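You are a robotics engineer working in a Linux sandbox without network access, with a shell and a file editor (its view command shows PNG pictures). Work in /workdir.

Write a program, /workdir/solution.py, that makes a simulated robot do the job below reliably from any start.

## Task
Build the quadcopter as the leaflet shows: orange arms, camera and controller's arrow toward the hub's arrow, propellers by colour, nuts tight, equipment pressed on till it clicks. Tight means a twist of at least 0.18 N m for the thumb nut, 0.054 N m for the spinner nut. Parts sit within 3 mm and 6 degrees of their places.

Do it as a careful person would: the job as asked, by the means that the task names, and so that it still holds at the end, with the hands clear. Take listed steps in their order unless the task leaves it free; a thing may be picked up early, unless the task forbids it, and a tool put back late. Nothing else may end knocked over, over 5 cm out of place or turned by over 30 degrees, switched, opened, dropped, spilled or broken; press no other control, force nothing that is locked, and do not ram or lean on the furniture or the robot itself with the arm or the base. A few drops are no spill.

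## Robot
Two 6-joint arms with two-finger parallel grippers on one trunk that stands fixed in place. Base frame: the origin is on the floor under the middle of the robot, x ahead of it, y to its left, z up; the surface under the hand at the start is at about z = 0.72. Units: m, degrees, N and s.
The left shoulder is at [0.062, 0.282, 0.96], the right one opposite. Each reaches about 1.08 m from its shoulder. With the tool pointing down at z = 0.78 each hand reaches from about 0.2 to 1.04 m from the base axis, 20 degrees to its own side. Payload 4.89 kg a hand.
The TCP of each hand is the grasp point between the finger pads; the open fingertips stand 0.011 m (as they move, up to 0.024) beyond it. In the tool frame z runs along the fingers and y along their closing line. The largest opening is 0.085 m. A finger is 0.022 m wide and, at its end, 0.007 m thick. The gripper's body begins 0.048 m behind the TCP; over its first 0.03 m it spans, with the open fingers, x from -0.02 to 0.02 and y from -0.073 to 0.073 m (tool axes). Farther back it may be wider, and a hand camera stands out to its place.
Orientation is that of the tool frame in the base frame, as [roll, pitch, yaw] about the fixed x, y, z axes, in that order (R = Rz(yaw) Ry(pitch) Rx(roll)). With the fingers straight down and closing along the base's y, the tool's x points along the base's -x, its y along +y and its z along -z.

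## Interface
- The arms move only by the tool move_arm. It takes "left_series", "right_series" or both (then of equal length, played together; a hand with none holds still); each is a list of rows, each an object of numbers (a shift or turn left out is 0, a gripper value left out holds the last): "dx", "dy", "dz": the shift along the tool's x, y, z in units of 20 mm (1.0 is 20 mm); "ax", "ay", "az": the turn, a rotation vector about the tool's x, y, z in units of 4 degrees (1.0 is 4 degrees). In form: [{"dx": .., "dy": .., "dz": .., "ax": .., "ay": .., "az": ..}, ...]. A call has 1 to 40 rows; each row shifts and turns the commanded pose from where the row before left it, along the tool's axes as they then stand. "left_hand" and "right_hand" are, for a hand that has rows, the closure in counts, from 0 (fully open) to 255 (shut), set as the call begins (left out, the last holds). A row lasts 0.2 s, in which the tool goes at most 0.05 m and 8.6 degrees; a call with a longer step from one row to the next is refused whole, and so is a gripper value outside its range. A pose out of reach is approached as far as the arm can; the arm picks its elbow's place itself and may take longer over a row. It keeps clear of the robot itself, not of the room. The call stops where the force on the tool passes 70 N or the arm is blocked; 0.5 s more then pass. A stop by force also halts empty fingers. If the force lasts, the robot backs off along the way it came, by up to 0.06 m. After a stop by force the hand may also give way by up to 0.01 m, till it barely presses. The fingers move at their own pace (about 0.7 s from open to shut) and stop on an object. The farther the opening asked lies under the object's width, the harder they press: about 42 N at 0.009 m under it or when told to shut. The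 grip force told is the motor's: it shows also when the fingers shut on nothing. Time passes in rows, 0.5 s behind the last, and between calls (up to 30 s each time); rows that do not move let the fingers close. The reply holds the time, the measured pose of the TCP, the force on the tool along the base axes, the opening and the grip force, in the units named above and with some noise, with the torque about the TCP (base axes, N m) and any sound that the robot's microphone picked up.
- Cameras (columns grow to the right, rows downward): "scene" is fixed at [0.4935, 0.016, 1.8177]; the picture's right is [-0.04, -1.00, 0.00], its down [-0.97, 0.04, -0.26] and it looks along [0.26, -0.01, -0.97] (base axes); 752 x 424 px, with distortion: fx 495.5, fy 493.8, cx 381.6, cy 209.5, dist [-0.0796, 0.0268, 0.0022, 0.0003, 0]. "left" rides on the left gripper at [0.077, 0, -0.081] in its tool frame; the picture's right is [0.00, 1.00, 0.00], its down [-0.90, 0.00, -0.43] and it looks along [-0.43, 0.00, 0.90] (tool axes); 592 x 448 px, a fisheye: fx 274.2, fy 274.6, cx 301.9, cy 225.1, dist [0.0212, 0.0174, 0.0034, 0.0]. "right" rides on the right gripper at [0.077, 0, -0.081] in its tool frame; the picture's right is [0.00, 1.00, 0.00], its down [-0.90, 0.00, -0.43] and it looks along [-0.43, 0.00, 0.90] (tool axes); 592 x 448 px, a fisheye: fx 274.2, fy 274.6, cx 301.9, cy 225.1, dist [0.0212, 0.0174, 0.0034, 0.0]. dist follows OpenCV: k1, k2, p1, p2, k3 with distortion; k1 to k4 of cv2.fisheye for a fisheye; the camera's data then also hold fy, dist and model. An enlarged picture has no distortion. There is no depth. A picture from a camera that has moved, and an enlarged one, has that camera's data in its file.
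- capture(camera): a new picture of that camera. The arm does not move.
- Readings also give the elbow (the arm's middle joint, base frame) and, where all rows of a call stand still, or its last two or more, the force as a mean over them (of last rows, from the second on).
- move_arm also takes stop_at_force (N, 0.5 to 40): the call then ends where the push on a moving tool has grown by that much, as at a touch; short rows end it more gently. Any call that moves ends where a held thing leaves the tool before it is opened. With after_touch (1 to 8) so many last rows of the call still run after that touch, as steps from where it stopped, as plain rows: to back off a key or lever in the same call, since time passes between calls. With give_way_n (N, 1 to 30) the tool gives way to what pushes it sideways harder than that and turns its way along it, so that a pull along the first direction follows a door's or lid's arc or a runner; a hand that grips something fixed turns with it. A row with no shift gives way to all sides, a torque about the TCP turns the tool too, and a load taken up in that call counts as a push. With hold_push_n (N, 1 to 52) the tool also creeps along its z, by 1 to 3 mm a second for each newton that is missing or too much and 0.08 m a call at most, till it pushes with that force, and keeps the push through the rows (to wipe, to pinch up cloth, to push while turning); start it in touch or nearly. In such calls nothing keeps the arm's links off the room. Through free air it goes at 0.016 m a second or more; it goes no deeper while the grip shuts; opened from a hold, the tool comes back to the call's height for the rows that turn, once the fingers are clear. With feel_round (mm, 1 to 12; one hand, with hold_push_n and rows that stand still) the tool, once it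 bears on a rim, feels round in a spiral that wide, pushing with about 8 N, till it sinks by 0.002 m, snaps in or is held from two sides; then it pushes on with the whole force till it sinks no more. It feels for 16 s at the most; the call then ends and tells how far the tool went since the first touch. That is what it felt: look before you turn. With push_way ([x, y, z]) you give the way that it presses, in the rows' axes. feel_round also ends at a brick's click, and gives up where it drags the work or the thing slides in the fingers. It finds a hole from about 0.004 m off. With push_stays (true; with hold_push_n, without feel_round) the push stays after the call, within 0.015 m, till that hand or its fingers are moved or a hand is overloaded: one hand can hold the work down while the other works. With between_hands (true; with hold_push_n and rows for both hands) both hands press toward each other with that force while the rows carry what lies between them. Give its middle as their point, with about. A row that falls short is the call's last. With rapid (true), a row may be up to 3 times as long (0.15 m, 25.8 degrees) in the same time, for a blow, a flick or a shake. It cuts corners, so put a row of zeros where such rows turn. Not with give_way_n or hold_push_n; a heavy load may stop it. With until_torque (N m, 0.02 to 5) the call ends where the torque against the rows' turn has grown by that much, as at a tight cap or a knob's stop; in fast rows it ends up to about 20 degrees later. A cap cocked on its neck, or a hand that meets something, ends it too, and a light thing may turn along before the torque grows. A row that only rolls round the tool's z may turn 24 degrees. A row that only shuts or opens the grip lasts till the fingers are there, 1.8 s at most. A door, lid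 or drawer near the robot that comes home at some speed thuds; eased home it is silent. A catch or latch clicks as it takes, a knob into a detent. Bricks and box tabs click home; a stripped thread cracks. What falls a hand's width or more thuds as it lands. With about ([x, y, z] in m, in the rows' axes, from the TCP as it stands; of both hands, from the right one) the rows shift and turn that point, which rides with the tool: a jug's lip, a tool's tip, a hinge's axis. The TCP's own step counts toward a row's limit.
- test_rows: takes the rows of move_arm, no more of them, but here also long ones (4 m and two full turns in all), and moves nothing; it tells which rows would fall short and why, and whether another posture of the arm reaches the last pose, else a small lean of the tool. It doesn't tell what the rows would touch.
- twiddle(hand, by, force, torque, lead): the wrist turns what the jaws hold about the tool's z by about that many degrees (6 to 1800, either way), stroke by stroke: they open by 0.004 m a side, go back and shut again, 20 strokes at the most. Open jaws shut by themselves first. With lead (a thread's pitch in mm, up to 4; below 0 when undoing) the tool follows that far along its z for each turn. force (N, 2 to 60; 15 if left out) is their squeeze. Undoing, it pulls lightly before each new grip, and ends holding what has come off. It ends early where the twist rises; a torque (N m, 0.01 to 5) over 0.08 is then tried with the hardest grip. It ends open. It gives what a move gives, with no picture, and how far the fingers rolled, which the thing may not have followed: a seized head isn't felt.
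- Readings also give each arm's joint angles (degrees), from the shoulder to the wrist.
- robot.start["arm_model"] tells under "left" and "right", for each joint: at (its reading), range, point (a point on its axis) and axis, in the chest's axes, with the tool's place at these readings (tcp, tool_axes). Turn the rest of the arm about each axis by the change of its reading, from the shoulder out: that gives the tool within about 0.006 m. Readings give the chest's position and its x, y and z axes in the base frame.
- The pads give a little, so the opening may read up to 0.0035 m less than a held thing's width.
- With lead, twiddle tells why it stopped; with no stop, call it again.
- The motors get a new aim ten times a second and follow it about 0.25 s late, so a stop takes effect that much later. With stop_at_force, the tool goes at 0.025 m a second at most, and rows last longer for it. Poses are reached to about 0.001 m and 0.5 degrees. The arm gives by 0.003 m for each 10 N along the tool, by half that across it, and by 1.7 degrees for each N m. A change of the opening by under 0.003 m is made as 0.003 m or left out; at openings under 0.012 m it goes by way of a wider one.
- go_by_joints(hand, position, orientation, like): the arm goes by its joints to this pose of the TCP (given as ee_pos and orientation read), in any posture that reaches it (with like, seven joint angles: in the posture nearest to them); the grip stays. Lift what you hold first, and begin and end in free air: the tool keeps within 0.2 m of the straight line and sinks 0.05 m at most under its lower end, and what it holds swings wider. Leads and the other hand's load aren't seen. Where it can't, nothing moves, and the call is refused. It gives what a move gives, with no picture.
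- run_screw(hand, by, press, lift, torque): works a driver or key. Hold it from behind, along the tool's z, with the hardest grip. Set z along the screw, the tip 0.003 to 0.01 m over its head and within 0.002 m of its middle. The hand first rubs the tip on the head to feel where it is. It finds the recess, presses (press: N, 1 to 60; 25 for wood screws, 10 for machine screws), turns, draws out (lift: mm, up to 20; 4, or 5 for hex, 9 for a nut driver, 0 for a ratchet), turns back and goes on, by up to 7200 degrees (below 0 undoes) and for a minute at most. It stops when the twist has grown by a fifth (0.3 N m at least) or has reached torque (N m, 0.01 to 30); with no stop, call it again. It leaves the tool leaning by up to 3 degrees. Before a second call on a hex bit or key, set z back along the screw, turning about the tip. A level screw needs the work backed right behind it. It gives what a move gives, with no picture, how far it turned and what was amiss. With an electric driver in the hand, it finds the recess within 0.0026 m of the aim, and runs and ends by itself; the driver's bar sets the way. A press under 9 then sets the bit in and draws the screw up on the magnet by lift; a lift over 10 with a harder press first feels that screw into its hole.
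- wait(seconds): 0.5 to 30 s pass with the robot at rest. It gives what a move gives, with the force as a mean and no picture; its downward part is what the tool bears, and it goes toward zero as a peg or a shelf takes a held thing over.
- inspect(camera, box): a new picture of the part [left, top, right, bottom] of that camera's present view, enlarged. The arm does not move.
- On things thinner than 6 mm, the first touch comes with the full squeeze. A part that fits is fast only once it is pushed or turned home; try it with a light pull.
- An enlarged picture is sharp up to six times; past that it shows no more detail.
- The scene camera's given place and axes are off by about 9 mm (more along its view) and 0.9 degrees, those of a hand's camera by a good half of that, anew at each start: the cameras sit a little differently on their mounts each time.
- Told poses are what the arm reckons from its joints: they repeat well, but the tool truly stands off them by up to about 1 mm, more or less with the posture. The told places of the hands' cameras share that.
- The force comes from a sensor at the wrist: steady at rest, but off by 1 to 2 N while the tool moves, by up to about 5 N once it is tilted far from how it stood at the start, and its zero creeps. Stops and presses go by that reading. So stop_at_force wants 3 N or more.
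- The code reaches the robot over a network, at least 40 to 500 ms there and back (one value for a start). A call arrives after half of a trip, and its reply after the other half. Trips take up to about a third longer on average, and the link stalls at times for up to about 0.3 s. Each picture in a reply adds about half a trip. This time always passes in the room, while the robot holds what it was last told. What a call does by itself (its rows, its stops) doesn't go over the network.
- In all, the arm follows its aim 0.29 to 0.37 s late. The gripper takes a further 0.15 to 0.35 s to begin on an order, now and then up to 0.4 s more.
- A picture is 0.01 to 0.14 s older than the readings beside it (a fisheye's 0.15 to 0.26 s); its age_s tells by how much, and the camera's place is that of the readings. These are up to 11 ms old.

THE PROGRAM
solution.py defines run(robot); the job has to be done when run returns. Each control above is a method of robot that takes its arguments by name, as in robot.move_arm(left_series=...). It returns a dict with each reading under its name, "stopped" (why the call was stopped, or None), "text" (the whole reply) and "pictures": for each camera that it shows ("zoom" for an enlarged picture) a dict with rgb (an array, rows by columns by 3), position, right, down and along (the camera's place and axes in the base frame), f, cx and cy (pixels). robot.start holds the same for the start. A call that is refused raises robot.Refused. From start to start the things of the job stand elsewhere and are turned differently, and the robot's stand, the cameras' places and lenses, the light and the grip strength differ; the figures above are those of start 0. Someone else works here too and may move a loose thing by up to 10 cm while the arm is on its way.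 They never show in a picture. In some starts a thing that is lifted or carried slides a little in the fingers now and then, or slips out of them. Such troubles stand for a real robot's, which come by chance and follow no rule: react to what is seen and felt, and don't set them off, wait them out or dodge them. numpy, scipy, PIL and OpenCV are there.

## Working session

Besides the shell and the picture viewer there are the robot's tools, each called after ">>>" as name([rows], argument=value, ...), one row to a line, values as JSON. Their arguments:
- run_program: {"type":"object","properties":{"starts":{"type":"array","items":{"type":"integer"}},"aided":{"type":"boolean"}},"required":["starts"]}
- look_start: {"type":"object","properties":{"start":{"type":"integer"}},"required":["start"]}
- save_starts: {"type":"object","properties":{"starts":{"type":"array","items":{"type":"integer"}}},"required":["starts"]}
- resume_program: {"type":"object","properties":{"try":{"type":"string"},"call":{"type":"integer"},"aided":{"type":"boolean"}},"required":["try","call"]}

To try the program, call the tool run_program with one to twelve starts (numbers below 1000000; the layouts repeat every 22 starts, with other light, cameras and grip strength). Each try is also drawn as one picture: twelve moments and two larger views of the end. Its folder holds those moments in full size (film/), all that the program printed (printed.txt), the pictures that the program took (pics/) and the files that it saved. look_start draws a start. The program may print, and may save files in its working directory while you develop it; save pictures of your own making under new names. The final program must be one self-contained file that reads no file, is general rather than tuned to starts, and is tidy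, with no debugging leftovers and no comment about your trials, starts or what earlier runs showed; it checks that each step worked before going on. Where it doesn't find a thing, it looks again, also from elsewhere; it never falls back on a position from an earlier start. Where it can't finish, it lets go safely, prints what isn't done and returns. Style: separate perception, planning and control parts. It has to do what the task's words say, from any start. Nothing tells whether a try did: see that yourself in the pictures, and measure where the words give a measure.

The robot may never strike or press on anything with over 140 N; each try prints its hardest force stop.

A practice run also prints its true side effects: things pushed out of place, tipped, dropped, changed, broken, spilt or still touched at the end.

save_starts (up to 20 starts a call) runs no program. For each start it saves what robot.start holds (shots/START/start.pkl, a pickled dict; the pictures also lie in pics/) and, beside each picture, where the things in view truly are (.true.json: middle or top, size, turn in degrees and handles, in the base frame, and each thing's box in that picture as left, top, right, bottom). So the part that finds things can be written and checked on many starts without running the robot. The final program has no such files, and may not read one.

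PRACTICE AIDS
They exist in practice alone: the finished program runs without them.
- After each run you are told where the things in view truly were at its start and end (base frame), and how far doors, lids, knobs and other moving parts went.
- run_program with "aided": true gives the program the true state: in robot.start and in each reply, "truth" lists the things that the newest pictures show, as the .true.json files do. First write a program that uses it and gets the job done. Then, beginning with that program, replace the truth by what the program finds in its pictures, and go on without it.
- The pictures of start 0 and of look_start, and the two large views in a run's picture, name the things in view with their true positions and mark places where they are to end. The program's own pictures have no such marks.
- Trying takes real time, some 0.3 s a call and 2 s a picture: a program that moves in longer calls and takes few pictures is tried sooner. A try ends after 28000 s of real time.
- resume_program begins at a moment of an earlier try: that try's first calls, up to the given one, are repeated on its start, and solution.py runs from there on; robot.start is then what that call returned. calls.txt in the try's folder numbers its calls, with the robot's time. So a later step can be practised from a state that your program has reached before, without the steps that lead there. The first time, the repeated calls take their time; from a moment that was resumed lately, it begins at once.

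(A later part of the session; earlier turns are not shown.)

>>> run_program(starts=[4], aided=true)

```text
start 4: the program ran to its end; ended at 1 s after 7 calls; force stops 0; side effects: none; picture: runs/003_start4/film.png
truly, at the start (base frame, m): quadcopter hub middle [0.755, -0.08, 0.743], turned -124.0 degrees; motor arm middle [0.651, 0.059, 0.748], turned 16.0 degrees; motor arm middle [0.701, 0.295, 0.755], turned 180.0 degrees; motor arm middle [0.661, 0.197, 0.748], turned -59.0 degrees; motor arm middle [0.701, 0.355, 0.755], turned 180.0 degrees; top deck middle [0.917, 0.378, 0.738], turned -34.0 degrees; small propeller middle [0.605, -0.214, 0.725], turned -19.0 degrees; small propeller middle [0.622, -0.364, 0.725], turned 7.0 degrees; small propeller middle [0.557, -0.297, 0.725], turned 157.0 degrees; small propeller middle [0.603, -0.476, 0.725], turned -4.0 degrees; thumb nut middle [0.813, 0.033, 0.726], turned -144.0 degrees; flight controller middle [0.784, -0.325, 0.727], turned -113.0 degrees; small battery middle [0.876, -0.525, 0.731], turned 98.0 degrees; nose camera middle [0.943, -0.368, 0.731], turned 17.0 degrees; snap canopy middle [0.994, -0.468, 0.734], turned 38.0 degrees; compass mast middle [0.878, -0.039, 0.734], turned 69.0 degrees
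truly, at the end (base frame, m): quadcopter hub middle [0.755, -0.08, 0.743], turned -124.0 degrees; motor arm middle [0.651, 0.059, 0.748], turned 16.0 degrees; motor arm middle [0.701, 0.295, 0.755], turned 180.0 degrees; motor arm middle [0.661, 0.197, 0.748], turned -59.0 degrees; motor arm middle [0.701, 0.355, 0.755], turned 180.0 degrees; top deck middle [0.917, 0.378, 0.738], turned -34.0 degrees; small propeller middle [0.605, -0.214, 0.725], turned -19.0 degrees; small propeller middle [0.622, -0.364, 0.725], turned 7.0 degrees; small propeller middle [0.557, -0.297, 0.725], turned 157.0 degrees; small propeller middle [0.603, -0.476, 0.725], turned -4.0 degrees; thumb nut middle [0.813, 0.033, 0.726], turned -144.0 degrees; flight controller middle [0.784, -0.325, 0.727], turned -113.0 degrees; small battery middle [0.876, -0.525, 0.731], turned 98.0 degrees; nose camera middle [0.943, -0.368, 0.731], turned 17.0 degrees; snap canopy middle [0.994, -0.468, 0.734], turned 38.0 degrees; compass mast middle [0.878, -0.039, 0.734], turned 69.0 degrees
_ne__', '__new__', '__reduce__', '__reduce_ex__', '__repr__', '__setattr__', '__sizeof__', '__static_attributes__', '__str__', '__subclasshook__', '__weakref__', '_answer', '_n', 'start']
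[{'name': 'quadcopter hub', 'centre': [0.755, -0.08, 0.743], 'size': [0.111, 0.111, 0.047], 'yaw': -124.0, 'tilt': 0, 'foot_top_z': [0.72, 0.767]}, {'name': 'motor arm', 'centre': [0.651, 0.059, 0.748], 'size': [0.122, 0.029, 0.071], 'yaw': 16.0, 'tilt': 11, 'foot_top_z': [0.701, 0.794]}, {'name': 'motor arm', 'centre': [0.701, 0.295, 0.755], 'size': [0.122, 0.029, 0.071], 'yaw': 180.0, 'tilt': 0, 'foot_top_z': [0.72, 0.791]}, {'name': 'motor arm', 'centre': [0.661, 0.197, 0.748], 'size': [0.122, 0.029, 0.071], 'yaw': -59.0, 'tilt': 11, 'foot_top_z': [0.701, 0.794]}, {'name': 'motor arm', 'centre': [0.701, 0.355, 0.755], 'size': [0.122, 0.029, 0.071], 'yaw': 180.0, 'tilt': 0, 'foot_top_z': [0.72, 0.791]}, {'name': 'top deck', 'centre': [0.917, 0.378, 0.738], 'size': [0.096, 0.21, 0.016], 'yaw': -34.0, 'tilt': 6, 'foot_top_z': [0.72, 0.757]}, {'name': 'small propeller', 'centre': [0.605, -0.214, 0.725], 'size': [0.127, 0.018, 0.011], 'yaw': -19.0, 'tilt': 0, 'foot_top_z': [0.72, 0.731]}, {'name': 'small propeller', 'centre': [0.622, -0.364, 0.725], 'size': [0.127, 0.018, 0.011], 'yaw': 7.0, 'tilt': 0, 'foot_top_z': [0.72, 0.731]}, {'name': 'small propeller', 'centre': [0.557, -0.297, 0.725], 'size': [0.127, 0.018, 0.011], 'yaw': 157.0, 'tilt': 0, 'foot_top_z': [0.72, 0.731]}, {'name': 'small propeller', 'centre': [0.603, -0.476, 0.725], 'size': [0.127, 0.018, 0.011], 'yaw': -4.0, 'tilt': 0, 'foot_top_z': [0.72, 0.731]}, {'name': 'thumb nut', 'centre': [0.813, 0.033, 0.726], 'size': [0.026, 0.026, 0.013], 'yaw': -144.0, 'tilt': 0, 'foot_top_z': [0.72, 0.733]}, {'name': 'flight controller', 'centre': [0.784, -0.325, 0.727], 'size': [0.028, 0.028, 0.015], 'yaw': -113.0, 'tilt': 0, 'foot_top_z': [0.72, 0.735]}, {'name': 'small battery', 'centre': [0.876, -0.525, 0.731], 'size':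 [0.03, 0.056, 0.022], 'yaw': 98.0, 'tilt': 0, 'foot_top_z': [0.72, 0.742]}, {'name': 'nose camera', 'centre': [0.943, -0.368, 0.731], 'size': [0.022, 0.029, 0.022], 'yaw': 17.0, 'tilt': 0, 'foot_top_z': [0.72, 0.742]}, {'name': 'snap canopy', 'centre': [0.994, -0.468, 0.734], 'size': [0.044, 0.086, 0.028], 'yaw': 38.0, 'tilt': 0, 'foot_top_z': [0.72, 0.748]}, {'name': 'compass mast', 'centre': [0.878, -0.039, 0.734], 'size': [0.032, 0.032, 0.053], 'yaw': 69.0, 'tilt': 83, 'foot_top_z': [0.708, 0.759]}]
```

```bash
cd /workdir; ls -R runs/003_start4; cat runs/003_start4/printed.txt | cut -c1-600; cat runs/003_start4/calls.txt
```

```text
runs/003_start4:
calls.txt
film
film.png
pics
printed.txt
solution.py

runs/003_start4/film:
00_0s.png
01_0s.png
02_0s.png
03_0s.png
04_0s.png
05_0s.png
06_1s.png
07_1s.png
08_1s.png
09_1s.png
10_1s.png
11_1s.png

runs/003_start4/pics:
000_left.json
000_left.png
000_right.json
000_right.png
000_scene.json
000_scene.png
001_zoom.json
001_zoom.png
002_zoom.json
002_zoom.png
003_zoom.json
003_zoom.png
004_zoom.json
004_zoom.png
005_zoom.json
005_zoom.png
006_zoom.json
006_zoom.png
007_zoom.json
007_zoom.png
/workdir/runs/003_start4 ['.link', 'solution.py', 'printed.txt', 'pics']
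2.56 times; it has an f, cx and cy of its own
{'position': array([ 0.2679, -0.0033,  1.8937]), 'right': array([-0.1291, -0.9916,  0.    ]), 'down': array([-0.9239,  0.1203, -0.3632]), 'along': array([ 0.3602, -0.0469, -0.9317]), 'f': 1355.1, 'cx': 354.0, 'cy': 547.8, 'age_s': 0.099, 'rgb': (421, 752, 3)}
['Refused', '__class__', '__delattr__', '__dict__', '__dir__', '__doc__', '__eq__', '__firstlineno__', '__format__', '__ge__', '__getattr__', '__getattribute__', '__getstate__', '__gt__', '__hash__', '__init__', '__init_subclass__', '__le__', '__lt__', '__module__', '__ne__', '__new__', '__reduce__', '__reduce_ex__', '__repr__', '__setattr__', '__sizeof__', '__static_attributes__', '__str__', '__subclasshook__', '__weakref__', '_answer', '_n', 'start']
[{'name': 'quadcopter hub', 'centre': [0.755, -0.08, 0.743], 'size': [0.111, 0.111, 0.047], 'yaw': -124.0, 'tilt': 0, 'foot_top_z': [0.72, 0.767]}, {'name': 'motor arm', 'centre': [0.651, 0.059, 0.748], 'size': [0.122, 0.029, 0.071], 'yaw': 16.0, 'tilt': 11, 'foot_top_z': [0.701, 0.794]}, {'name': 'motor arm', 'centre': [0.701, 0.295, 0.755], 'size': [0.122, 0.029, 0.071], 'yaw': 180.0, 'tilt': 0, 'foot_top_z': [0.72, 0.791]}, {'name': 'motor arm', 'centre': [0.661, 0.197, 0.748], 'size': [0.122, 0.029, 0.071], 'yaw': -59.0, 'tilt': 11, 'foot_top_z': [0.701, 0.794]}, {'name': 'motor arm', 'cen
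1 0.1 s inspect
2 0.2 s inspect
3 0.3 s inspect
4 0.4 s inspect
5 0.4 s inspect
6 0.5 s inspect
7 0.6 s inspect
```

View /workdir/runs/003_start4/film.png

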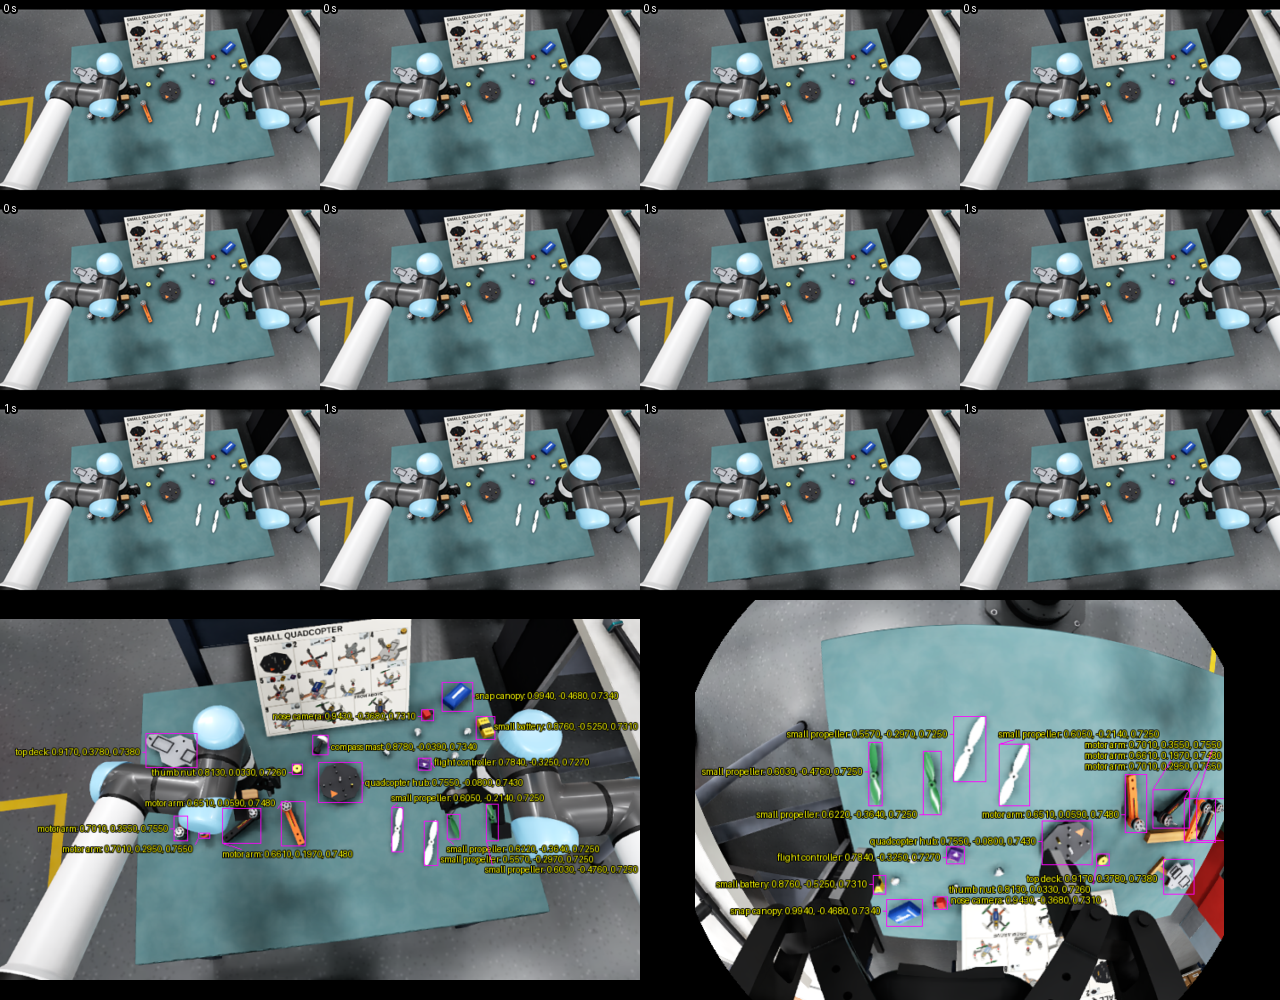

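View /workdir/runs/003_start4/pics/001_zoom.png

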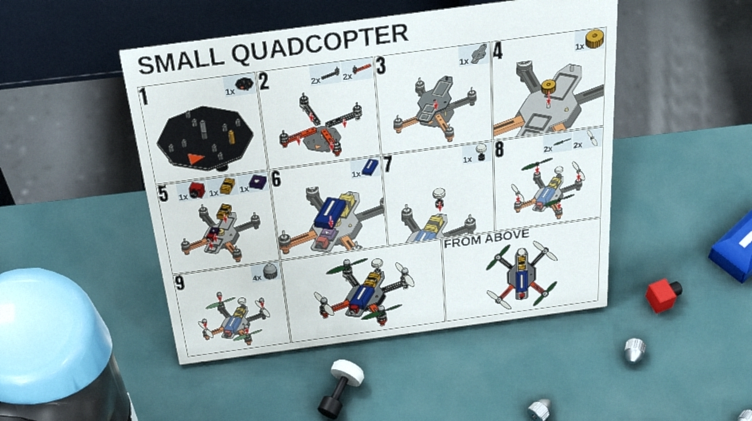

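View /workdir/runs/003_start4/pics/004_zoom.png

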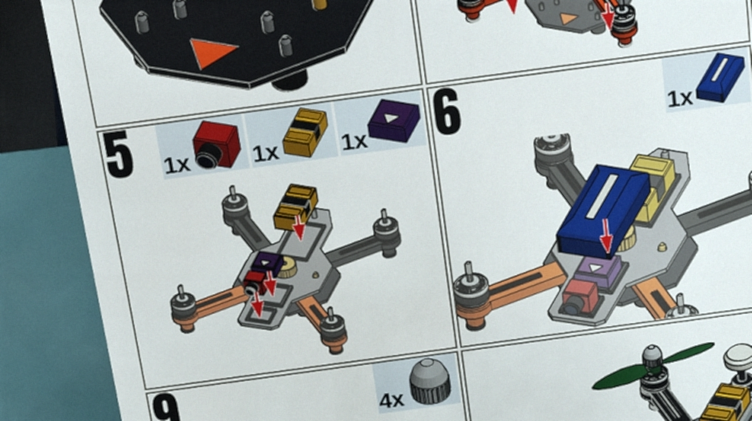

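```bash
cd /workdir; mkdir -p dev; cat > dev/lib.py <<'E'
import numpy as np, cv2, pickle, os
from scipy.spatial.transform import Rotation as Rot
def rpy(o): return Rot.from_euler('xyz',o,degrees=True).as_matrix()
def Rz(a): return Rot.from_euler('z',a,degrees=True).as_matrix()
def Ry(a): return Rot.from_euler('y',a,degrees=True).as_matrix()
def Rx(a): return Rot.from_euler('x',a,degrees=True).as_matrix()
DOWN=np.diag([-1.,1,-1])
def down(yaw=0,pitch=0): return Rz(yaw)@Ry(pitch)@DOWN
CAM=np.array([0.077,0,-0.081]); ALONG=np.array([-0.4305,0,0.9026])
class Bot:
    def __init__(s,robot):
        s.r=robot; s.last=dict(robot.start); s.n=0
    def upd(s,r):
        s.last.update({k:v for k,v in r.items()}); return r
    def pose(s,h): return np.array(s.last[h+'_ee_pos']), rpy(s.last[h+'_orientation'])
    def rows(s,p0,R0,p1,R1,step=0.045,ang=8.0,n=None):
        rv=Rot.from_matrix(R0.T@R1).as_rotvec(degrees=True)
        n=n or max(1,int(np.ceil(max(np.linalg.norm(p1-p0)/step,np.linalg.norm(rv)/ang))))
        out=[];R=R0;dR=Rot.from_rotvec(rv/n,degrees=True).as_matrix()
        for i in range(n):
            d=R.T@(p1-p0)/n/0.02; a=rv/n/4
            out.append(dict(dx=d[0],dy=d[1],dz=d[2],ax=a[0],ay=a[1],az=a[2])); R=R@dR
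        return [{k:float(v) for k,v in r.items()} for r in out]
    def go(s,h,p,R=None,grip=None,step=0.045,ang=8.0,**kw):
        p0,R0=s.pose(h); R=R0 if R is None else R
        rows=s.rows(p0,R0,np.array(p,float),R,step,ang)
        while rows:
            a={h+'_series':rows[:40]}; rows=rows[40:]
            if grip is not None: a[h+'_hand']=grip
            r=s.upd(s.r.move_arm(**a,**kw))
            if r['stopped']: print('STOP',r['stopped']); break
        return r
    def grip(s,h,g,n=1): return s.upd(s.r.move_arm(**{h+'_series':[{}]*n,h+'_hand':g}))
    def look_at(s,h,target,R,dist):
        p=np.array(target)-R@(CAM+ALONG*dist); return s.go(h,p,R)
    def zoom(s,h,box): return s.r.inspect(camera=h,box=[int(b) for b in box])
    def truth(s,name,k=0): return [t for t in s.r.start['truth'] if name in t['name']][k]
E
cat > solution.py <<'E'
import sys; sys.path.insert(0,'/workdir/dev')
from lib import *
def run(robot):
    b=Bot(robot)
    r=b.go('left',[0.55,0.45,1.05])
    print(r['text'], list(r.keys()), list(r['pictures'].keys()))
    R=down(0,-20)
    r=b.go('right',[0.72,-0.1,1.0],R)
    print(r['text'])
    r=robot.capture(camera='right'); print(r['text'])
    for y in (110,190,270):
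        for x in (140,250,360):
            b.zoom('right',[x,y,x+120,y+90])
E
```

```text
(no output)
```

>>> run_program(starts=[4], aided=true)

```text
start 4: the program ran to its end; ended at 5 s after 12 calls; force stops 0; side effects: none; picture: runs/004_start4/film.png
truly, at the start (base frame, m): quadcopter hub middle [0.755, -0.08, 0.743], turned -124.0 degrees; motor arm middle [0.651, 0.059, 0.748], turned 16.0 degrees; motor arm middle [0.701, 0.295, 0.755], turned 180.0 degrees; motor arm middle [0.661, 0.197, 0.748], turned -59.0 degrees; motor arm middle [0.701, 0.355, 0.755], turned 180.0 degrees; top deck middle [0.917, 0.378, 0.738], turned -34.0 degrees; small propeller middle [0.605, -0.214, 0.725], turned -19.0 degrees; small propeller middle [0.622, -0.364, 0.725], turned 7.0 degrees; small propeller middle [0.557, -0.297, 0.725], turned 157.0 degrees; small propeller middle [0.603, -0.476, 0.725], turned -4.0 degrees; thumb nut middle [0.813, 0.033, 0.726], turned -144.0 degrees; flight controller middle [0.784, -0.325, 0.727], turned -113.0 degrees; small battery middle [0.876, -0.525, 0.731], turned 98.0 degrees; nose camera middle [0.943, -0.368, 0.731], turned 17.0 degrees; snap canopy middle [0.994, -0.468, 0.734], turned 38.0 degrees; compass mast middle [0.878, -0.039, 0.734], turned 69.0 degrees
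truly, at the end (base frame, m): quadcopter hub middle [0.755, -0.08, 0.743], turned -124.0 degrees; motor arm middle [0.651, 0.059, 0.748], turned 16.0 degrees; motor arm middle [0.701, 0.295, 0.755], turned 180.0 degrees; motor arm middle [0.661, 0.197, 0.748], turned -59.0 degrees; motor arm middle [0.701, 0.355, 0.755], turned 180.0 degrees; top deck middle [0.917, 0.378, 0.738], turned -34.0 degrees; small propeller middle [0.605, -0.214, 0.725], turned -19.0 degrees; small propeller middle [0.622, -0.364, 0.725], turned 7.0 degrees; small propeller middle [0.557, -0.297, 0.725], turned 157.0 degrees; small propeller middle [0.603, -0.476, 0.725], turned -4.0 degrees; thumb nut middle [0.813, 0.033, 0.726], turned -144.0 degrees; flight controller middle [0.784, -0.325, 0.727], turned -113.0 degrees; small battery middle [0.876, -0.525, 0.731], turned 98.0 degrees; nose camera middle [0.943, -0.368, 0.731], turned 17.0 degrees; snap canopy middle [0.994, -0.468, 0.734], turned 38.0 degrees; compass mast middle [0.878, -0.039, 0.734], turned 69.0 degrees
time: 2.3
left_ee_pos: [0.5498, 0.4498, 1.0499]
left_orientation: [-179.8, 0.1, -179.9]
left_ft_force: [-0.3, 0.6, -0.2]
left_ft_torque: [-0.1, -0.04, 0.0]
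left_width: 0.0853
left_grasp_force: 0.1
left_joint angles: [-19.4, -1.2, 0.0, 105.0, 103.8, 89.7, -19.4]
left_elbow: [0.054, 0.4101, 1.3848]
right_ee_pos: [0.5346, -0.3034, 1.0635]
right_orientation: [-180.0, 0.0, -180.0]
right_ft_force: [-0.4, 0.0, 0.4]
right_ft_torque: [-0.01, -0.07, 0.02]
right_width: 0.0853
right_grasp_force: 0.1
right_joint angles: [-2.1, -1.9, 0.0, 103.6, 101.7, 90.0, -2.1]
right_elbow: [0.0458, -0.4122, 1.3851]
left joints allow a turn about the tool's z of: [150.0, -190.0]
chest position: [-0.0001, 0.0, 0.9599]
chest axes: [[1.0, 0.0001, 0.0001], [-0.0001, 1.0, 0.0], [-0.0001, 0.0, 1.0]] ['stopped', 'text', 'time', 'left_ee_pos', 'left_orientation', 'left_ft_force', 'left_ft_torque', 'left_width', 'left_grasp_force', 'left_joint angles', 'left_elbow', 'right_ee_pos', 'right_orientation', 'right_ft_force', 'right_ft_torque', 'right_width', 'right_grasp_force', 'right_joint angles', 'right_elbow', "left joints allow a turn about the tool's z of", 'chest position', 'chest axes', 'truth', 'pictures'] []
time: 4.4
left_ee_pos: [0.5497, 0.4498, 1.0499]
left_orientation: [180.0, 0.0, -179.9]
left_ft_force: [0.4, 0.0, -0.8]
left_ft_torque: [-0.02, 0.05, 0.0]
left_width: 0.0853
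left_grasp_force: 0.1
left_joint angles: [-19.3, -1.2, 0.0, 104.9, 103.8, 90.0, -19.2]
left_elbow: [0.054, 0.4112, 1.3851]
right_ee_pos: [0.7198, -0.0997, 1.0008]
right_orientation: [-179.8, 19.8, -179.8]
right_ft_force: [0.0, -0.6, 0.7]
right_ft_torque: [0.05, 0.04, 0.03]
right_width: 0.0853
right_grasp_force: 0.0
right_joint angles: [17.3, 26.3, 0.0, 85.4, 130.7, 95.9, 16.2]
right_elbow: [0.238, -0.357, 1.341]
right joints allow a turn about the tool's z of: [150.0, -190.0]
chest position: [0.0, 0.0, 0.9599]
chest axes: [[1.0, 0.0001, 0.0], [-0.0001, 1.0, -0.0001], [0.0, 0.0001, 1.0]]
taken
```

```bash
cd /workdir; ls runs/004_start4/pics; cat > dev/mont.py <<'E'
import sys,cv2,numpy as np,glob,os
def mont(files,out,cols=3,scale=1.0,flip=False):
    ims=[cv2.imread(f) if isinstance(f,str) else f for f in files]
    H=max(i.shape[0] for i in ims);W=max(i.shape[1] for i in ims)
    o=[]
    for f,i in zip(files,ims):
        if flip: i=i[::-1,::-1]
        c=np.zeros((H,W,3),np.uint8); c[:i.shape[0],:i.shape[1]]=i
        if scale!=1: c=cv2.resize(c,None,fx=scale,fy=scale,interpolation=cv2.INTER_AREA)
        if isinstance(f,str): cv2.putText(c,os.path.basename(f)[:-4],(5,16),0,0.5,(0,255,255),1)
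        o.append(c)
    while len(o)%cols: o.append(np.zeros_like(o[0]))
    cv2.imwrite(out,np.vstack([np.hstack(o[k:k+cols]) for k in range(0,len(o),cols)]))
if __name__=='__main__':
    run=glob.glob('/workdir/runs/%s_*'%sys.argv[1].zfill(3))[0]
    ids=[]
    for a in sys.argv[2].split(','):
        if '-' in a: x,y=a.split('-'); ids+=list(range(int(x),int(y)+1))
        else: ids.append(int(a))
    files=[f for i in ids for f in sorted(glob.glob(f'{run}/pics/{i:03d}_*.png'))]
    mont(files,'/workdir/v/m.png',int(sys.argv[3]) if len(sys.argv)>3 else 3,float(sys.argv[4]) if len(sys.argv)>4 else 1,len(sys.argv)>5)
E
python3 dev/mont.py 4 1-10 4 0.75 f
```

```text
000_left.json
000_left.png
000_right.json
000_right.png
000_scene.json
000_scene.png
003_right.json
003_right.png
004_zoom.json
004_zoom.png
005_zoom.json
005_zoom.png
006_zoom.json
006_zoom.png
007_zoom.json
007_zoom.png
008_zoom.json
008_zoom.png
009_zoom.json
009_zoom.png
011_zoom.json
011_zoom.png
012_zoom.json
012_zoom.png
013_zoom.json
013_zoom.png
```

View /workdir/v/m.png

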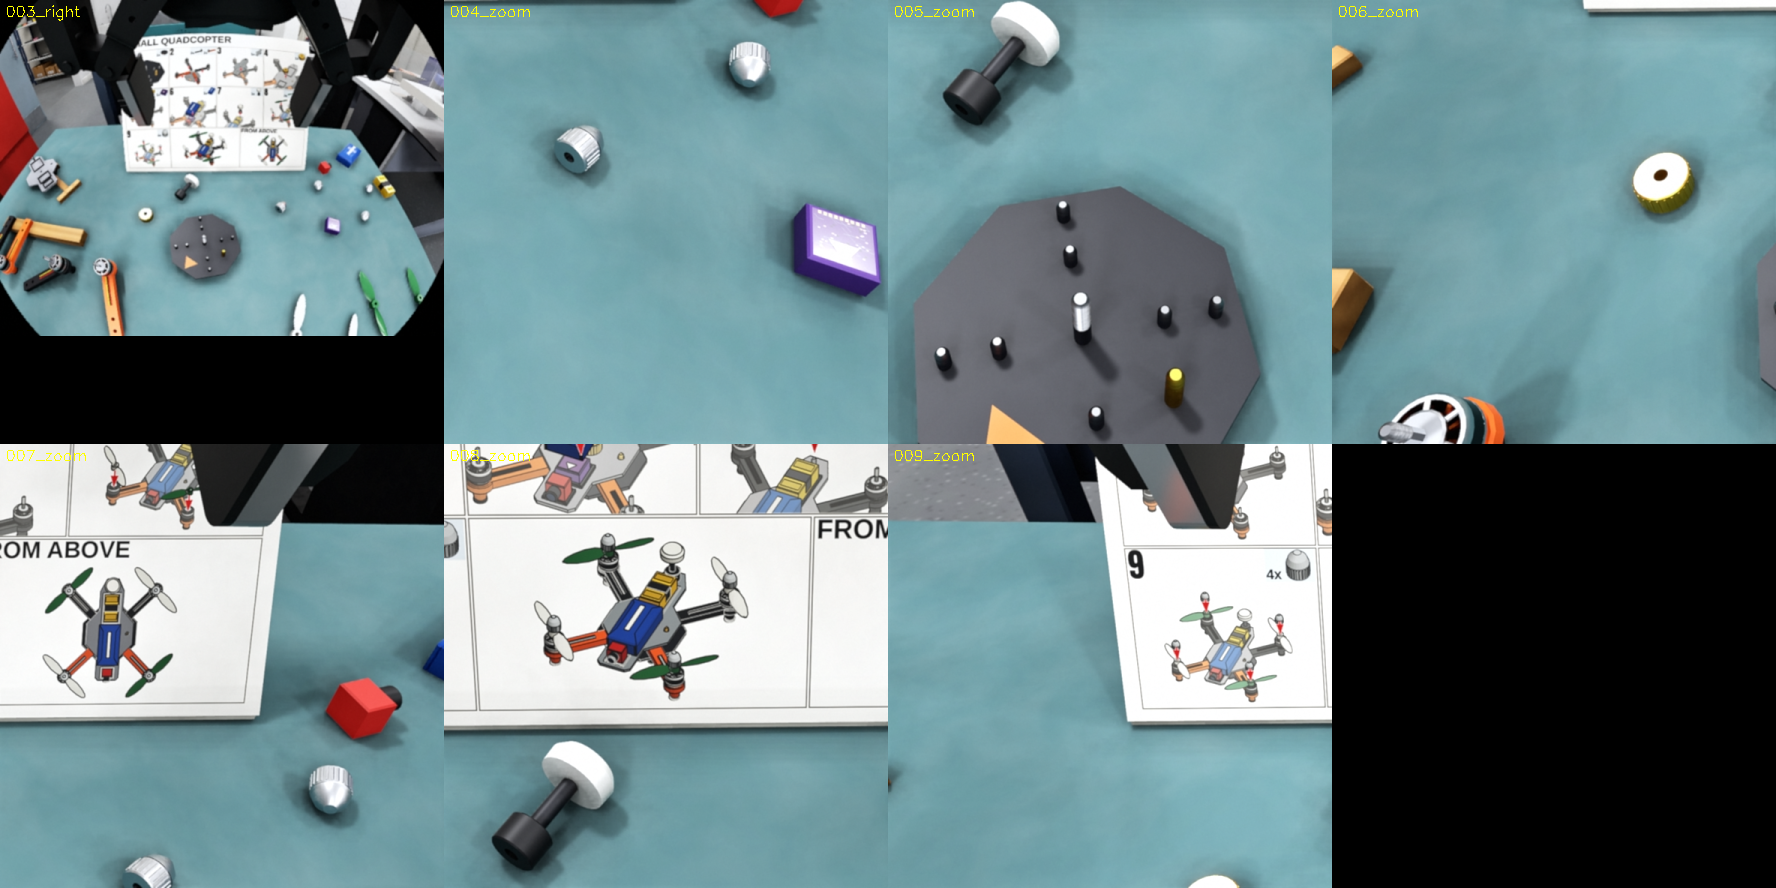

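```bash
cd /workdir; cat >> dev/lib.py <<'E'
def project(pic,P):
    P=np.atleast_2d(np.asarray(P,float))-np.array(pic['position'])
    x=P@np.array(pic['right']);y=P@np.array(pic['down']);z=P@np.array(pic['along'])
    f=pic['f'];fy=pic.get('fy',f);m=pic.get('model')
    if m=='fisheye':
        k=pic['dist'];r=np.hypot(x,y);t=np.arctan2(r,z);td=t*(1+k[0]*t**2+k[1]*t**4+k[2]*t**6+k[3]*t**8)
        u=x*td/np.maximum(r,1e-12);v=y*td/np.maximum(r,1e-12)
    else:
        u=x/z;v=y/z
        if m=='radial':
            k1,k2,p1,p2,k3=pic['dist'];r2=u*u+v*v;g=1+k1*r2+k2*r2**2+k3*r2**3
            u,v=u*g+2*p1*u*v+p2*(r2+2*u*u),v*g+p1*(r2+2*v*v)+2*p2*u*v
    return np.stack([f*u+pic['cx'],fy*v+pic['cy']],-1)
def handpic(b,h):
    p,R=b.pose(h); s=b.r.start['pictures'][h]; R0=rpy(b.r.start[h+'_orientation']); p0=np.array(b.r.start[h+'_ee_pos'])
    d=dict(s); d['position']=p+R@R0.T@(s['position']-p0)
    for k in ('right','down','along'): d[k]=R@R0.T@s[k]
    return d
def zoom_at(b,h,P,size):
    pic=handpic(b,h); u,v=project(pic,P)[0]; w=size/np.linalg.norm(np.array(P)-pic['position'])*pic['f']/2
    box=[max(0,u-w*1.32),max(0,v-w),min(592,u+w*1.32),min(448,v+w)]
    return b.zoom(h,box)
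E
cat > solution.py <<'E'
import sys; sys.path.insert(0,'/workdir/dev')
from lib import *
def run(robot):
    b=Bot(robot)
    r=b.go('left',[0.55,0.45,1.05])
    R=down(0,-45)
    r=b.go('right',[0.80,-0.09,1.03],R)
    r=robot.capture(camera='right')
    for y in (105,165,225):
        for x in (150,225,300,375):
            b.zoom('right',[x,y,x+100,y+75])
E
```

```text
(no output)
```

>>> run_program(starts=[4])

```text
start 4: the program ran to its end; ended at 6 s after 15 calls; force stops 0; side effects: none; picture: runs/005_start4/film.png
truly, at the start (base frame, m): quadcopter hub middle [0.755, -0.08, 0.743], turned -124.0 degrees; motor arm middle [0.651, 0.059, 0.748], turned 16.0 degrees; motor arm middle [0.701, 0.295, 0.755], turned 180.0 degrees; motor arm middle [0.661, 0.197, 0.748], turned -59.0 degrees; motor arm middle [0.701, 0.355, 0.755], turned 180.0 degrees; top deck middle [0.917, 0.378, 0.738], turned -34.0 degrees; small propeller middle [0.605, -0.214, 0.725], turned -19.0 degrees; small propeller middle [0.622, -0.364, 0.725], turned 7.0 degrees; small propeller middle [0.557, -0.297, 0.725], turned 157.0 degrees; small propeller middle [0.603, -0.476, 0.725], turned -4.0 degrees; thumb nut middle [0.813, 0.033, 0.726], turned -144.0 degrees; flight controller middle [0.784, -0.325, 0.727], turned -113.0 degrees; small battery middle [0.876, -0.525, 0.731], turned 98.0 degrees; nose camera middle [0.943, -0.368, 0.731], turned 17.0 degrees; snap canopy middle [0.994, -0.468, 0.734], turned 38.0 degrees; compass mast middle [0.878, -0.039, 0.734], turned 69.0 degrees
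truly, at the end (base frame, m): quadcopter hub middle [0.755, -0.08, 0.743], turned -124.0 degrees; motor arm middle [0.651, 0.059, 0.748], turned 16.0 degrees; motor arm middle [0.701, 0.295, 0.755], turned 180.0 degrees; motor arm middle [0.661, 0.197, 0.748], turned -59.0 degrees; motor arm middle [0.701, 0.355, 0.755], turned 180.0 degrees; top deck middle [0.917, 0.378, 0.738], turned -34.0 degrees; small propeller middle [0.605, -0.214, 0.725], turned -19.0 degrees; small propeller middle [0.622, -0.364, 0.725], turned 7.0 degrees; small propeller middle [0.557, -0.297, 0.725], turned 157.0 degrees; small propeller middle [0.603, -0.476, 0.725], turned -4.0 degrees; thumb nut middle [0.813, 0.033, 0.726], turned -144.0 degrees; flight controller middle [0.784, -0.325, 0.727], turned -113.0 degrees; small battery middle [0.876, -0.525, 0.731], turned 98.0 degrees; nose camera middle [0.943, -0.368, 0.731], turned 17.0 degrees; snap canopy middle [0.994, -0.468, 0.734], turned 38.0 degrees; compass mast middle [0.878, -0.039, 0.734], turned 69.0 degrees
```

```bash
cd /workdir; python3 dev/mont.py 5 1-20 4 0.75 f
```

```text
(no output)
```

View /workdir/v/m.png

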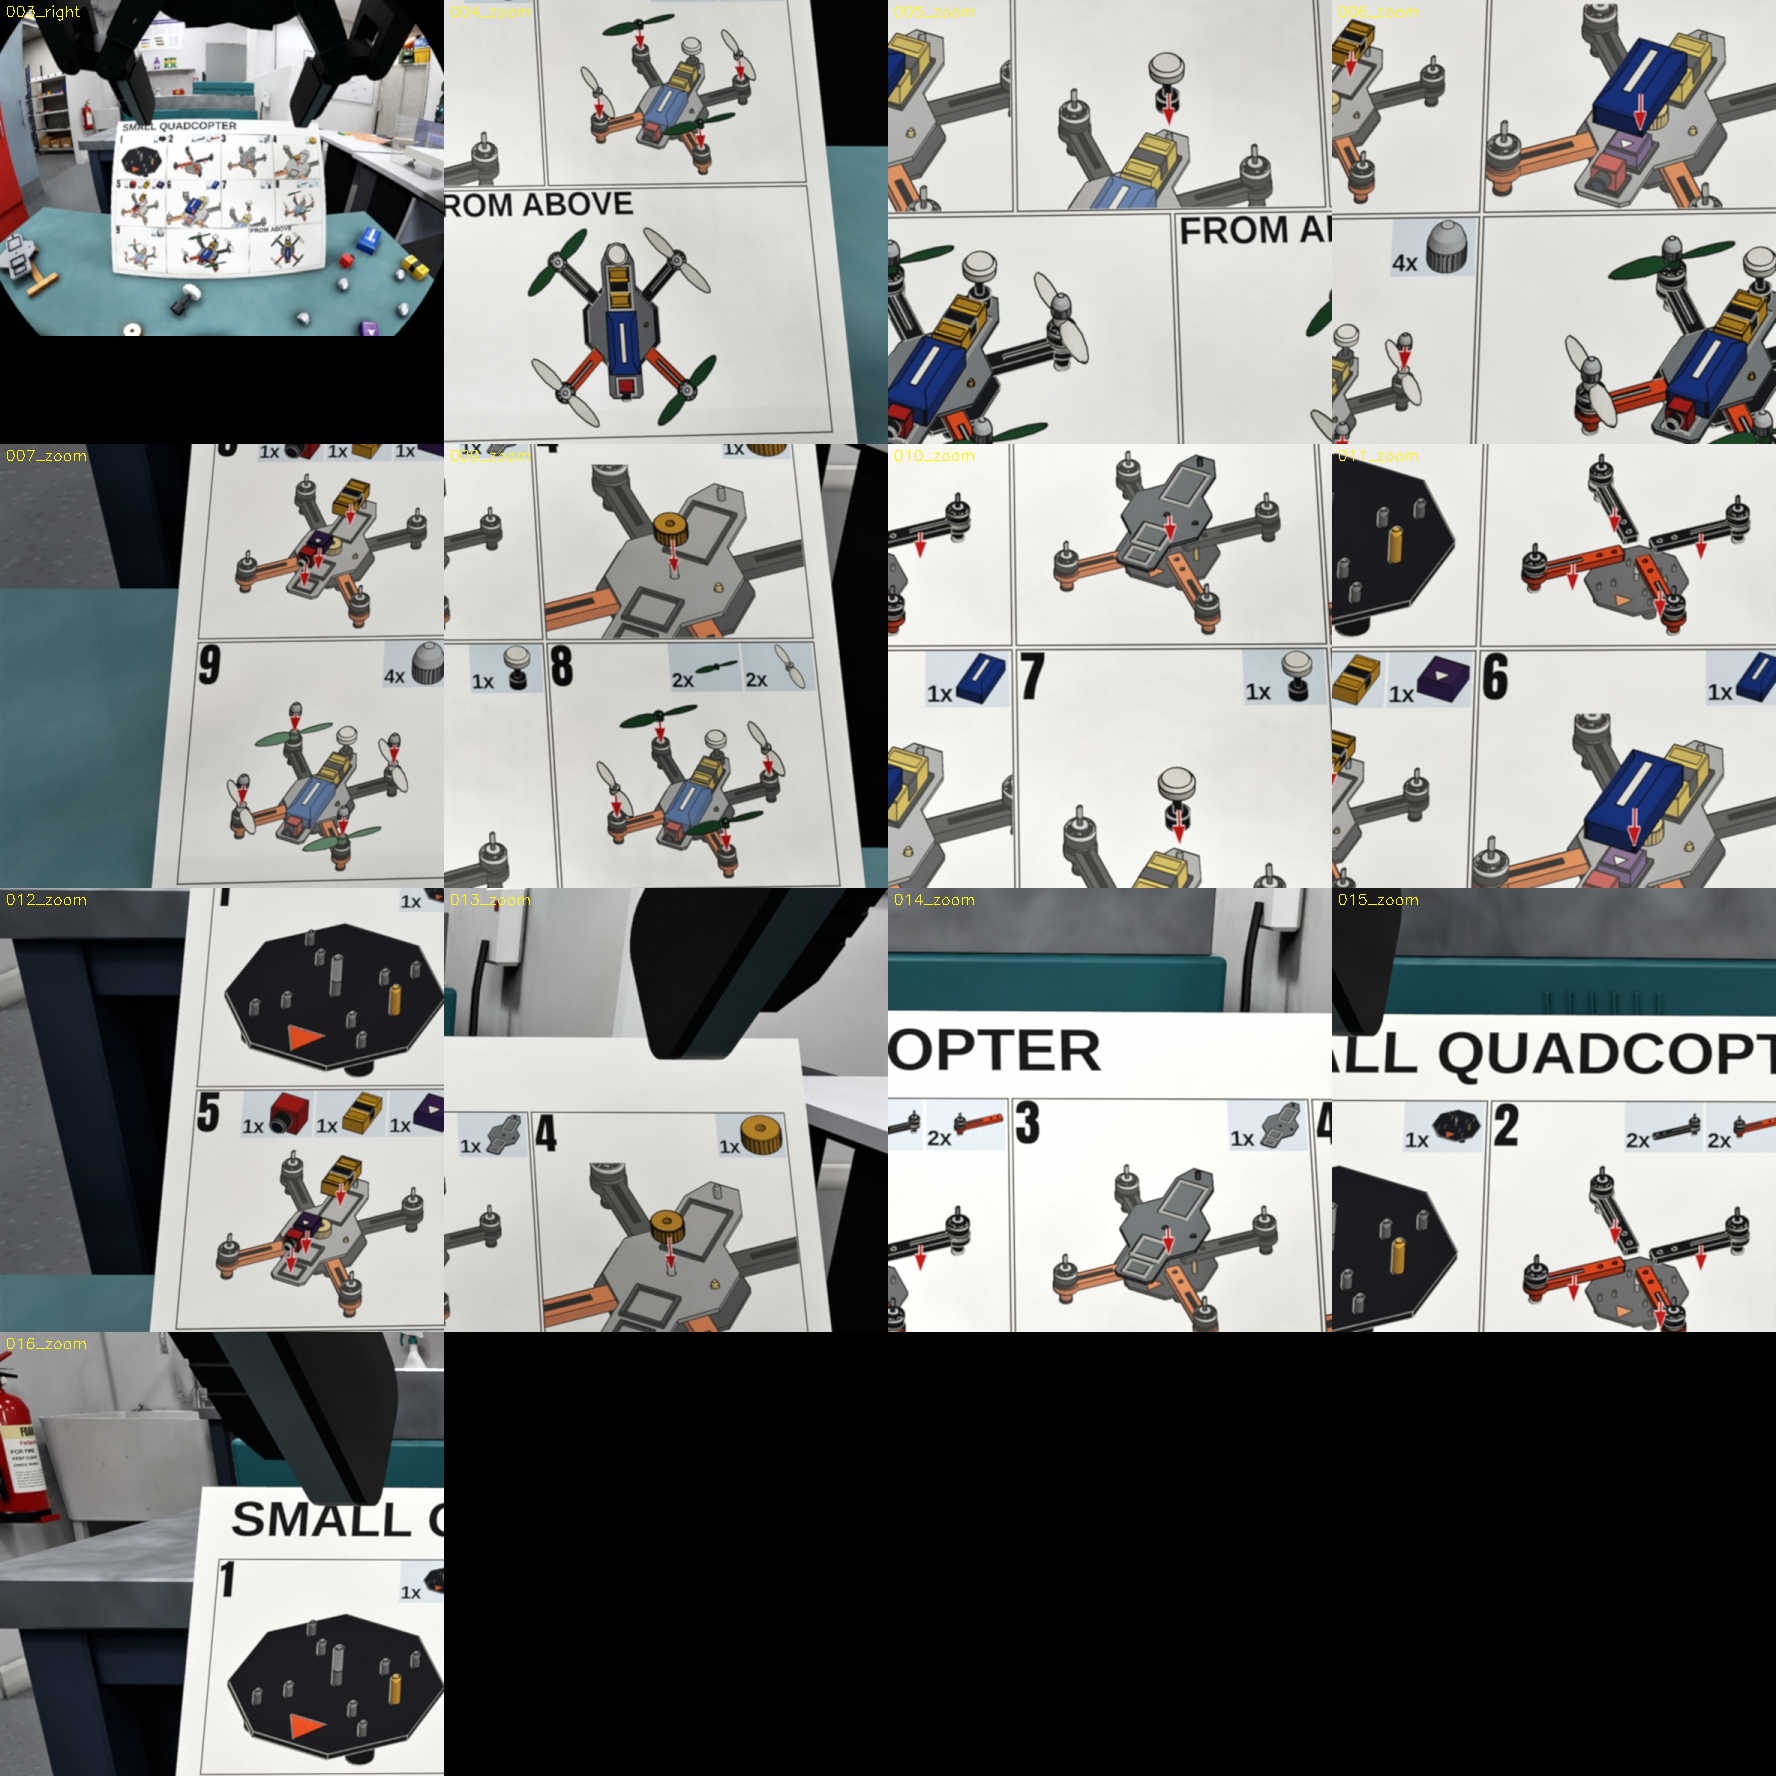

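```bash
cd /workdir; cat > solution.py <<'E'
import sys; sys.path.insert(0,'/workdir/dev')
from lib import *
import time
def run(robot):
    b=Bot(robot); t0=time.time()
    def views(h,P,size,vs,d=0.22):
        for yaw,el in vs:
            R=down(yaw,25.5-(90-el))
            p,R0=b.pose(h)
            if p[2]<0.9: b.go(h,[p[0],p[1],0.92])
            tgt=np.array(P)-R@(CAM+ALONG*d)
            b.go(h,[tgt[0],tgt[1],max(0.92,tgt[2])],R)
            b.go(h,tgt,R)
            r=zoom_at(b,h,P,size)
            print(h,P,yaw,el,r['text'],time.time()-t0,[ (t['name'],t['centre']) for t in r.get('truth',[]) if 'spin' in t['name']])
    T=b.truth
    b.go('right',[0.55,-0.45,1.05])
    views('left',T('hub')['centre'],0.125,[(0,90),(0,40),(-60,25)])
    views('left',T('arm',1)['centre'],0.13,[(0,90),(-90,25)])
    views('left',T('arm',0)['centre'],0.13,[(-60,90),(-64,30)])
    views('left',T('deck')['centre'],0.2,[(-63,90),(-63,30),(0,30)],0.26)
    b.go('left',[0.55,0.45,1.05],down())
    views('right',T('thumb')['centre'],0.05,[(0,90),(30,30)])
    views('right',T('controller')['centre'],0.05,[(0,90),(0,30)])
    views('right',T('canopy')['centre'],0.11,[(0,90),(20,30)])
    views('right',T('nose')['centre'],0.12,[(0,90),(38,30)])
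    views('right',T('mast')['centre'],0.08,[(0,70),(0,30)])
    views('right',T('battery')['centre'],0.08,[(0,90),(40,30)])
    views('right',T('propeller',0)['centre'],0.12,[(90,90),(90,30)])
    views('right',T('propeller',1)['centre'],0.12,[(90,90),(90,30)])
E
```

```text
(no output)
```

>>> run_program(starts=[0], aided=true)

```text
start 0: the program ran to its end; ended at 118 s after 97 calls; force stops 0; side effects: none; picture: runs/006_start0/film.png
truly, at the start (base frame, m): quadcopter hub middle [0.869, 0.019, 0.743], turned 16.0 degrees; motor arm middle [0.671, 0.03, 0.748], turned 26.0 degrees; motor arm middle [0.773, 0.333, 0.755], turned 179.0 degrees; motor arm middle [0.645, 0.163, 0.748], turned -59.0 degrees; motor arm middle [0.773, 0.393, 0.755], turned 179.0 degrees; top deck middle [0.988, 0.333, 0.74], turned -63.0 degrees; small propeller middle [0.661, -0.05, 0.725], turned 17.0 degrees; small propeller middle [0.677, -0.354, 0.725], turned -172.0 degrees; small propeller middle [0.725, -0.296, 0.725], turned 14.0 degrees; small propeller middle [0.777, -0.449, 0.725], turned 163.0 degrees; thumb nut middle [0.977, -0.026, 0.726], turned -40.0 degrees; flight controller middle [0.905, -0.121, 0.727], turned 93.0 degrees; small battery middle [0.695, -0.211, 0.731], turned -56.0 degrees; nose camera middle [0.983, -0.277, 0.731], turned 128.0 degrees; snap canopy middle [0.93, -0.202, 0.734], turned -93.0 degrees; compass mast middle [1.118, -0.336, 0.734], turned -178.0 degrees
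truly, at the end (base frame, m): quadcopter hub middle [0.869, 0.019, 0.743], turned 16.0 degrees; motor arm middle [0.671, 0.03, 0.748], turned 26.0 degrees; motor arm middle [0.773, 0.333, 0.755], turned 179.0 degrees; motor arm middle [0.645, 0.163, 0.748], turned -59.0 degrees; motor arm middle [0.773, 0.393, 0.755], turned 179.0 degrees; top deck middle [0.988, 0.333, 0.74], turned -63.0 degrees; small propeller middle [0.661, -0.05, 0.725], turned 17.0 degrees; small propeller middle [0.677, -0.354, 0.725], turned -172.0 degrees; small propeller middle [0.725, -0.296, 0.725], turned 14.0 degrees; small propeller middle [0.777, -0.449, 0.725], turned 163.0 degrees; thumb nut middle [0.977, -0.026, 0.726], turned -40.0 degrees; flight controller middle [0.905, -0.121, 0.727], turned 93.0 degrees; small battery middle [0.695, -0.211, 0.731], turned -56.0 degrees; nose camera middle [0.983, -0.277, 0.731], turned 128.0 degrees; snap canopy middle [0.93, -0.202, 0.734], turned -93.0 degrees; compass mast middle [1.118, -0.336, 0.734], turned -178.0 degrees
 40 2.70 times; it has an f, cx and cy of its own 12.3548583984375 []
left [0.869, 0.019, 0.743] -60 25 2.70 times; it has an f, cx and cy of its own 19.447715520858765 []
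left [0.773, 0.333, 0.755] 0 90 2.56 times; it has an f, cx and cy of its own 26.72121238708496 []
left [0.773, 0.333, 0.755] -90 25 2.57 times; it has an f, cx and cy of its own 35.124162912368774 []
left [0.671, 0.03, 0.748] -60 90 2.57 times; it has an f, cx and cy of its own 41.474894523620605 []
left [0.671, 0.03, 0.748] -64 30 2.56 times; it has an f, cx and cy of its own 48.084383726119995 []
left [0.988, 0.333, 0.74] -63 90 1.78 times; it has an f, cx and cy of its own 54.029725551605225 []
left [0.988, 0.333, 0.74] -63 30 1.87 times; it has an f, cx and cy of its own 59.47001528739929 []
left [0.988, 0.333, 0.74] 0 30 1.87 times; it has an f, cx and cy of its own 64.06148743629456 []
right [0.977, -0.026, 0.726] 0 90 8.05 times; it has an f, cx and cy of its own 72.85422658920288 []
right [0.977, -0.026, 0.726] 30 30 7.05 times; it has an f, cx and cy of its own 77.5217216014862 []
right [0.905, -0.121, 0.727] 0 90 8.05 times; it has an f, cx and cy of its own 82.89490294456482 []
right [0.905, -0.121, 0.727] 0 30 7.15 times; it has an f, cx and cy of its own 87.69960403442383 []
right [0.93, -0.202, 0.734] 0 90 4.03 times; it has an f, cx and cy of its own 93.1091570854187 []
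right [0.93, -0.202, 0.734] 20 30 3.09 times; it has an f, cx and cy of its own 97.6415843963623 []
right [0.983, -0.277, 0.731] 0 90 3.71 times; it has an f, cx and cy of its own 103.76093983650208 []
right [0.983, -0.277, 0.731] 38 30 2.80 times; it has an f, cx and cy of its own 108.83221745491028 []
right [1.118, -0.336, 0.734] 0 70 6.12 times; it has an f, cx and cy of its own 114.6042742729187 []
right [1.118, -0.336, 0.734] 0 30 4.35 times; it has an f, cx and cy of its own 118.27659034729004 []
right [0.695, -0.211, 0.731] 0 90 4.36 times; it has an f, cx and cy of its own 124.67943382263184 []
right [0.695, -0.211, 0.731] 40 30 4.36 times; it has an f, cx and cy of its own 130.55551314353943 []
right [0.661, -0.05, 0.725] 90 90 2.82 times; it has an f, cx and cy of its own 135.83041715621948 []
right [0.661, -0.05, 0.725] 90 30 2.81 times; it has an f, cx and cy of its own 139.86892342567444 []
right [0.677, -0.354, 0.725] 90 90 2.81 times; it has an f, cx and cy of its own 145.42393040657043 []
right [0.677, -0.354, 0.725] 90 30 2.80 times; it has an f, cx and cy of its own 152.19650864601135 []
```

```bash
cd /workdir; python3 dev/mont.py 6 1-41 3 1; ls runs/006_start0/pics | grep zoom.png | tr '\n' ' '
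```

```text
005_zoom.png 008_zoom.png 013_zoom.png 018_zoom.png 023_zoom.png 028_zoom.png 033_zoom.png 037_zoom.png 041_zoom.png 046_zoom.png 051_zoom.png 054_zoom.png 059_zoom.png 063_zoom.png 067_zoom.png 071_zoom.png 076_zoom.png 079_zoom.png 084_zoom.png 087_zoom.png 092_zoom.png 097_zoom.png 102_zoom.png 107_zoom.png 111_zoom.png 116_zoom.png 
```

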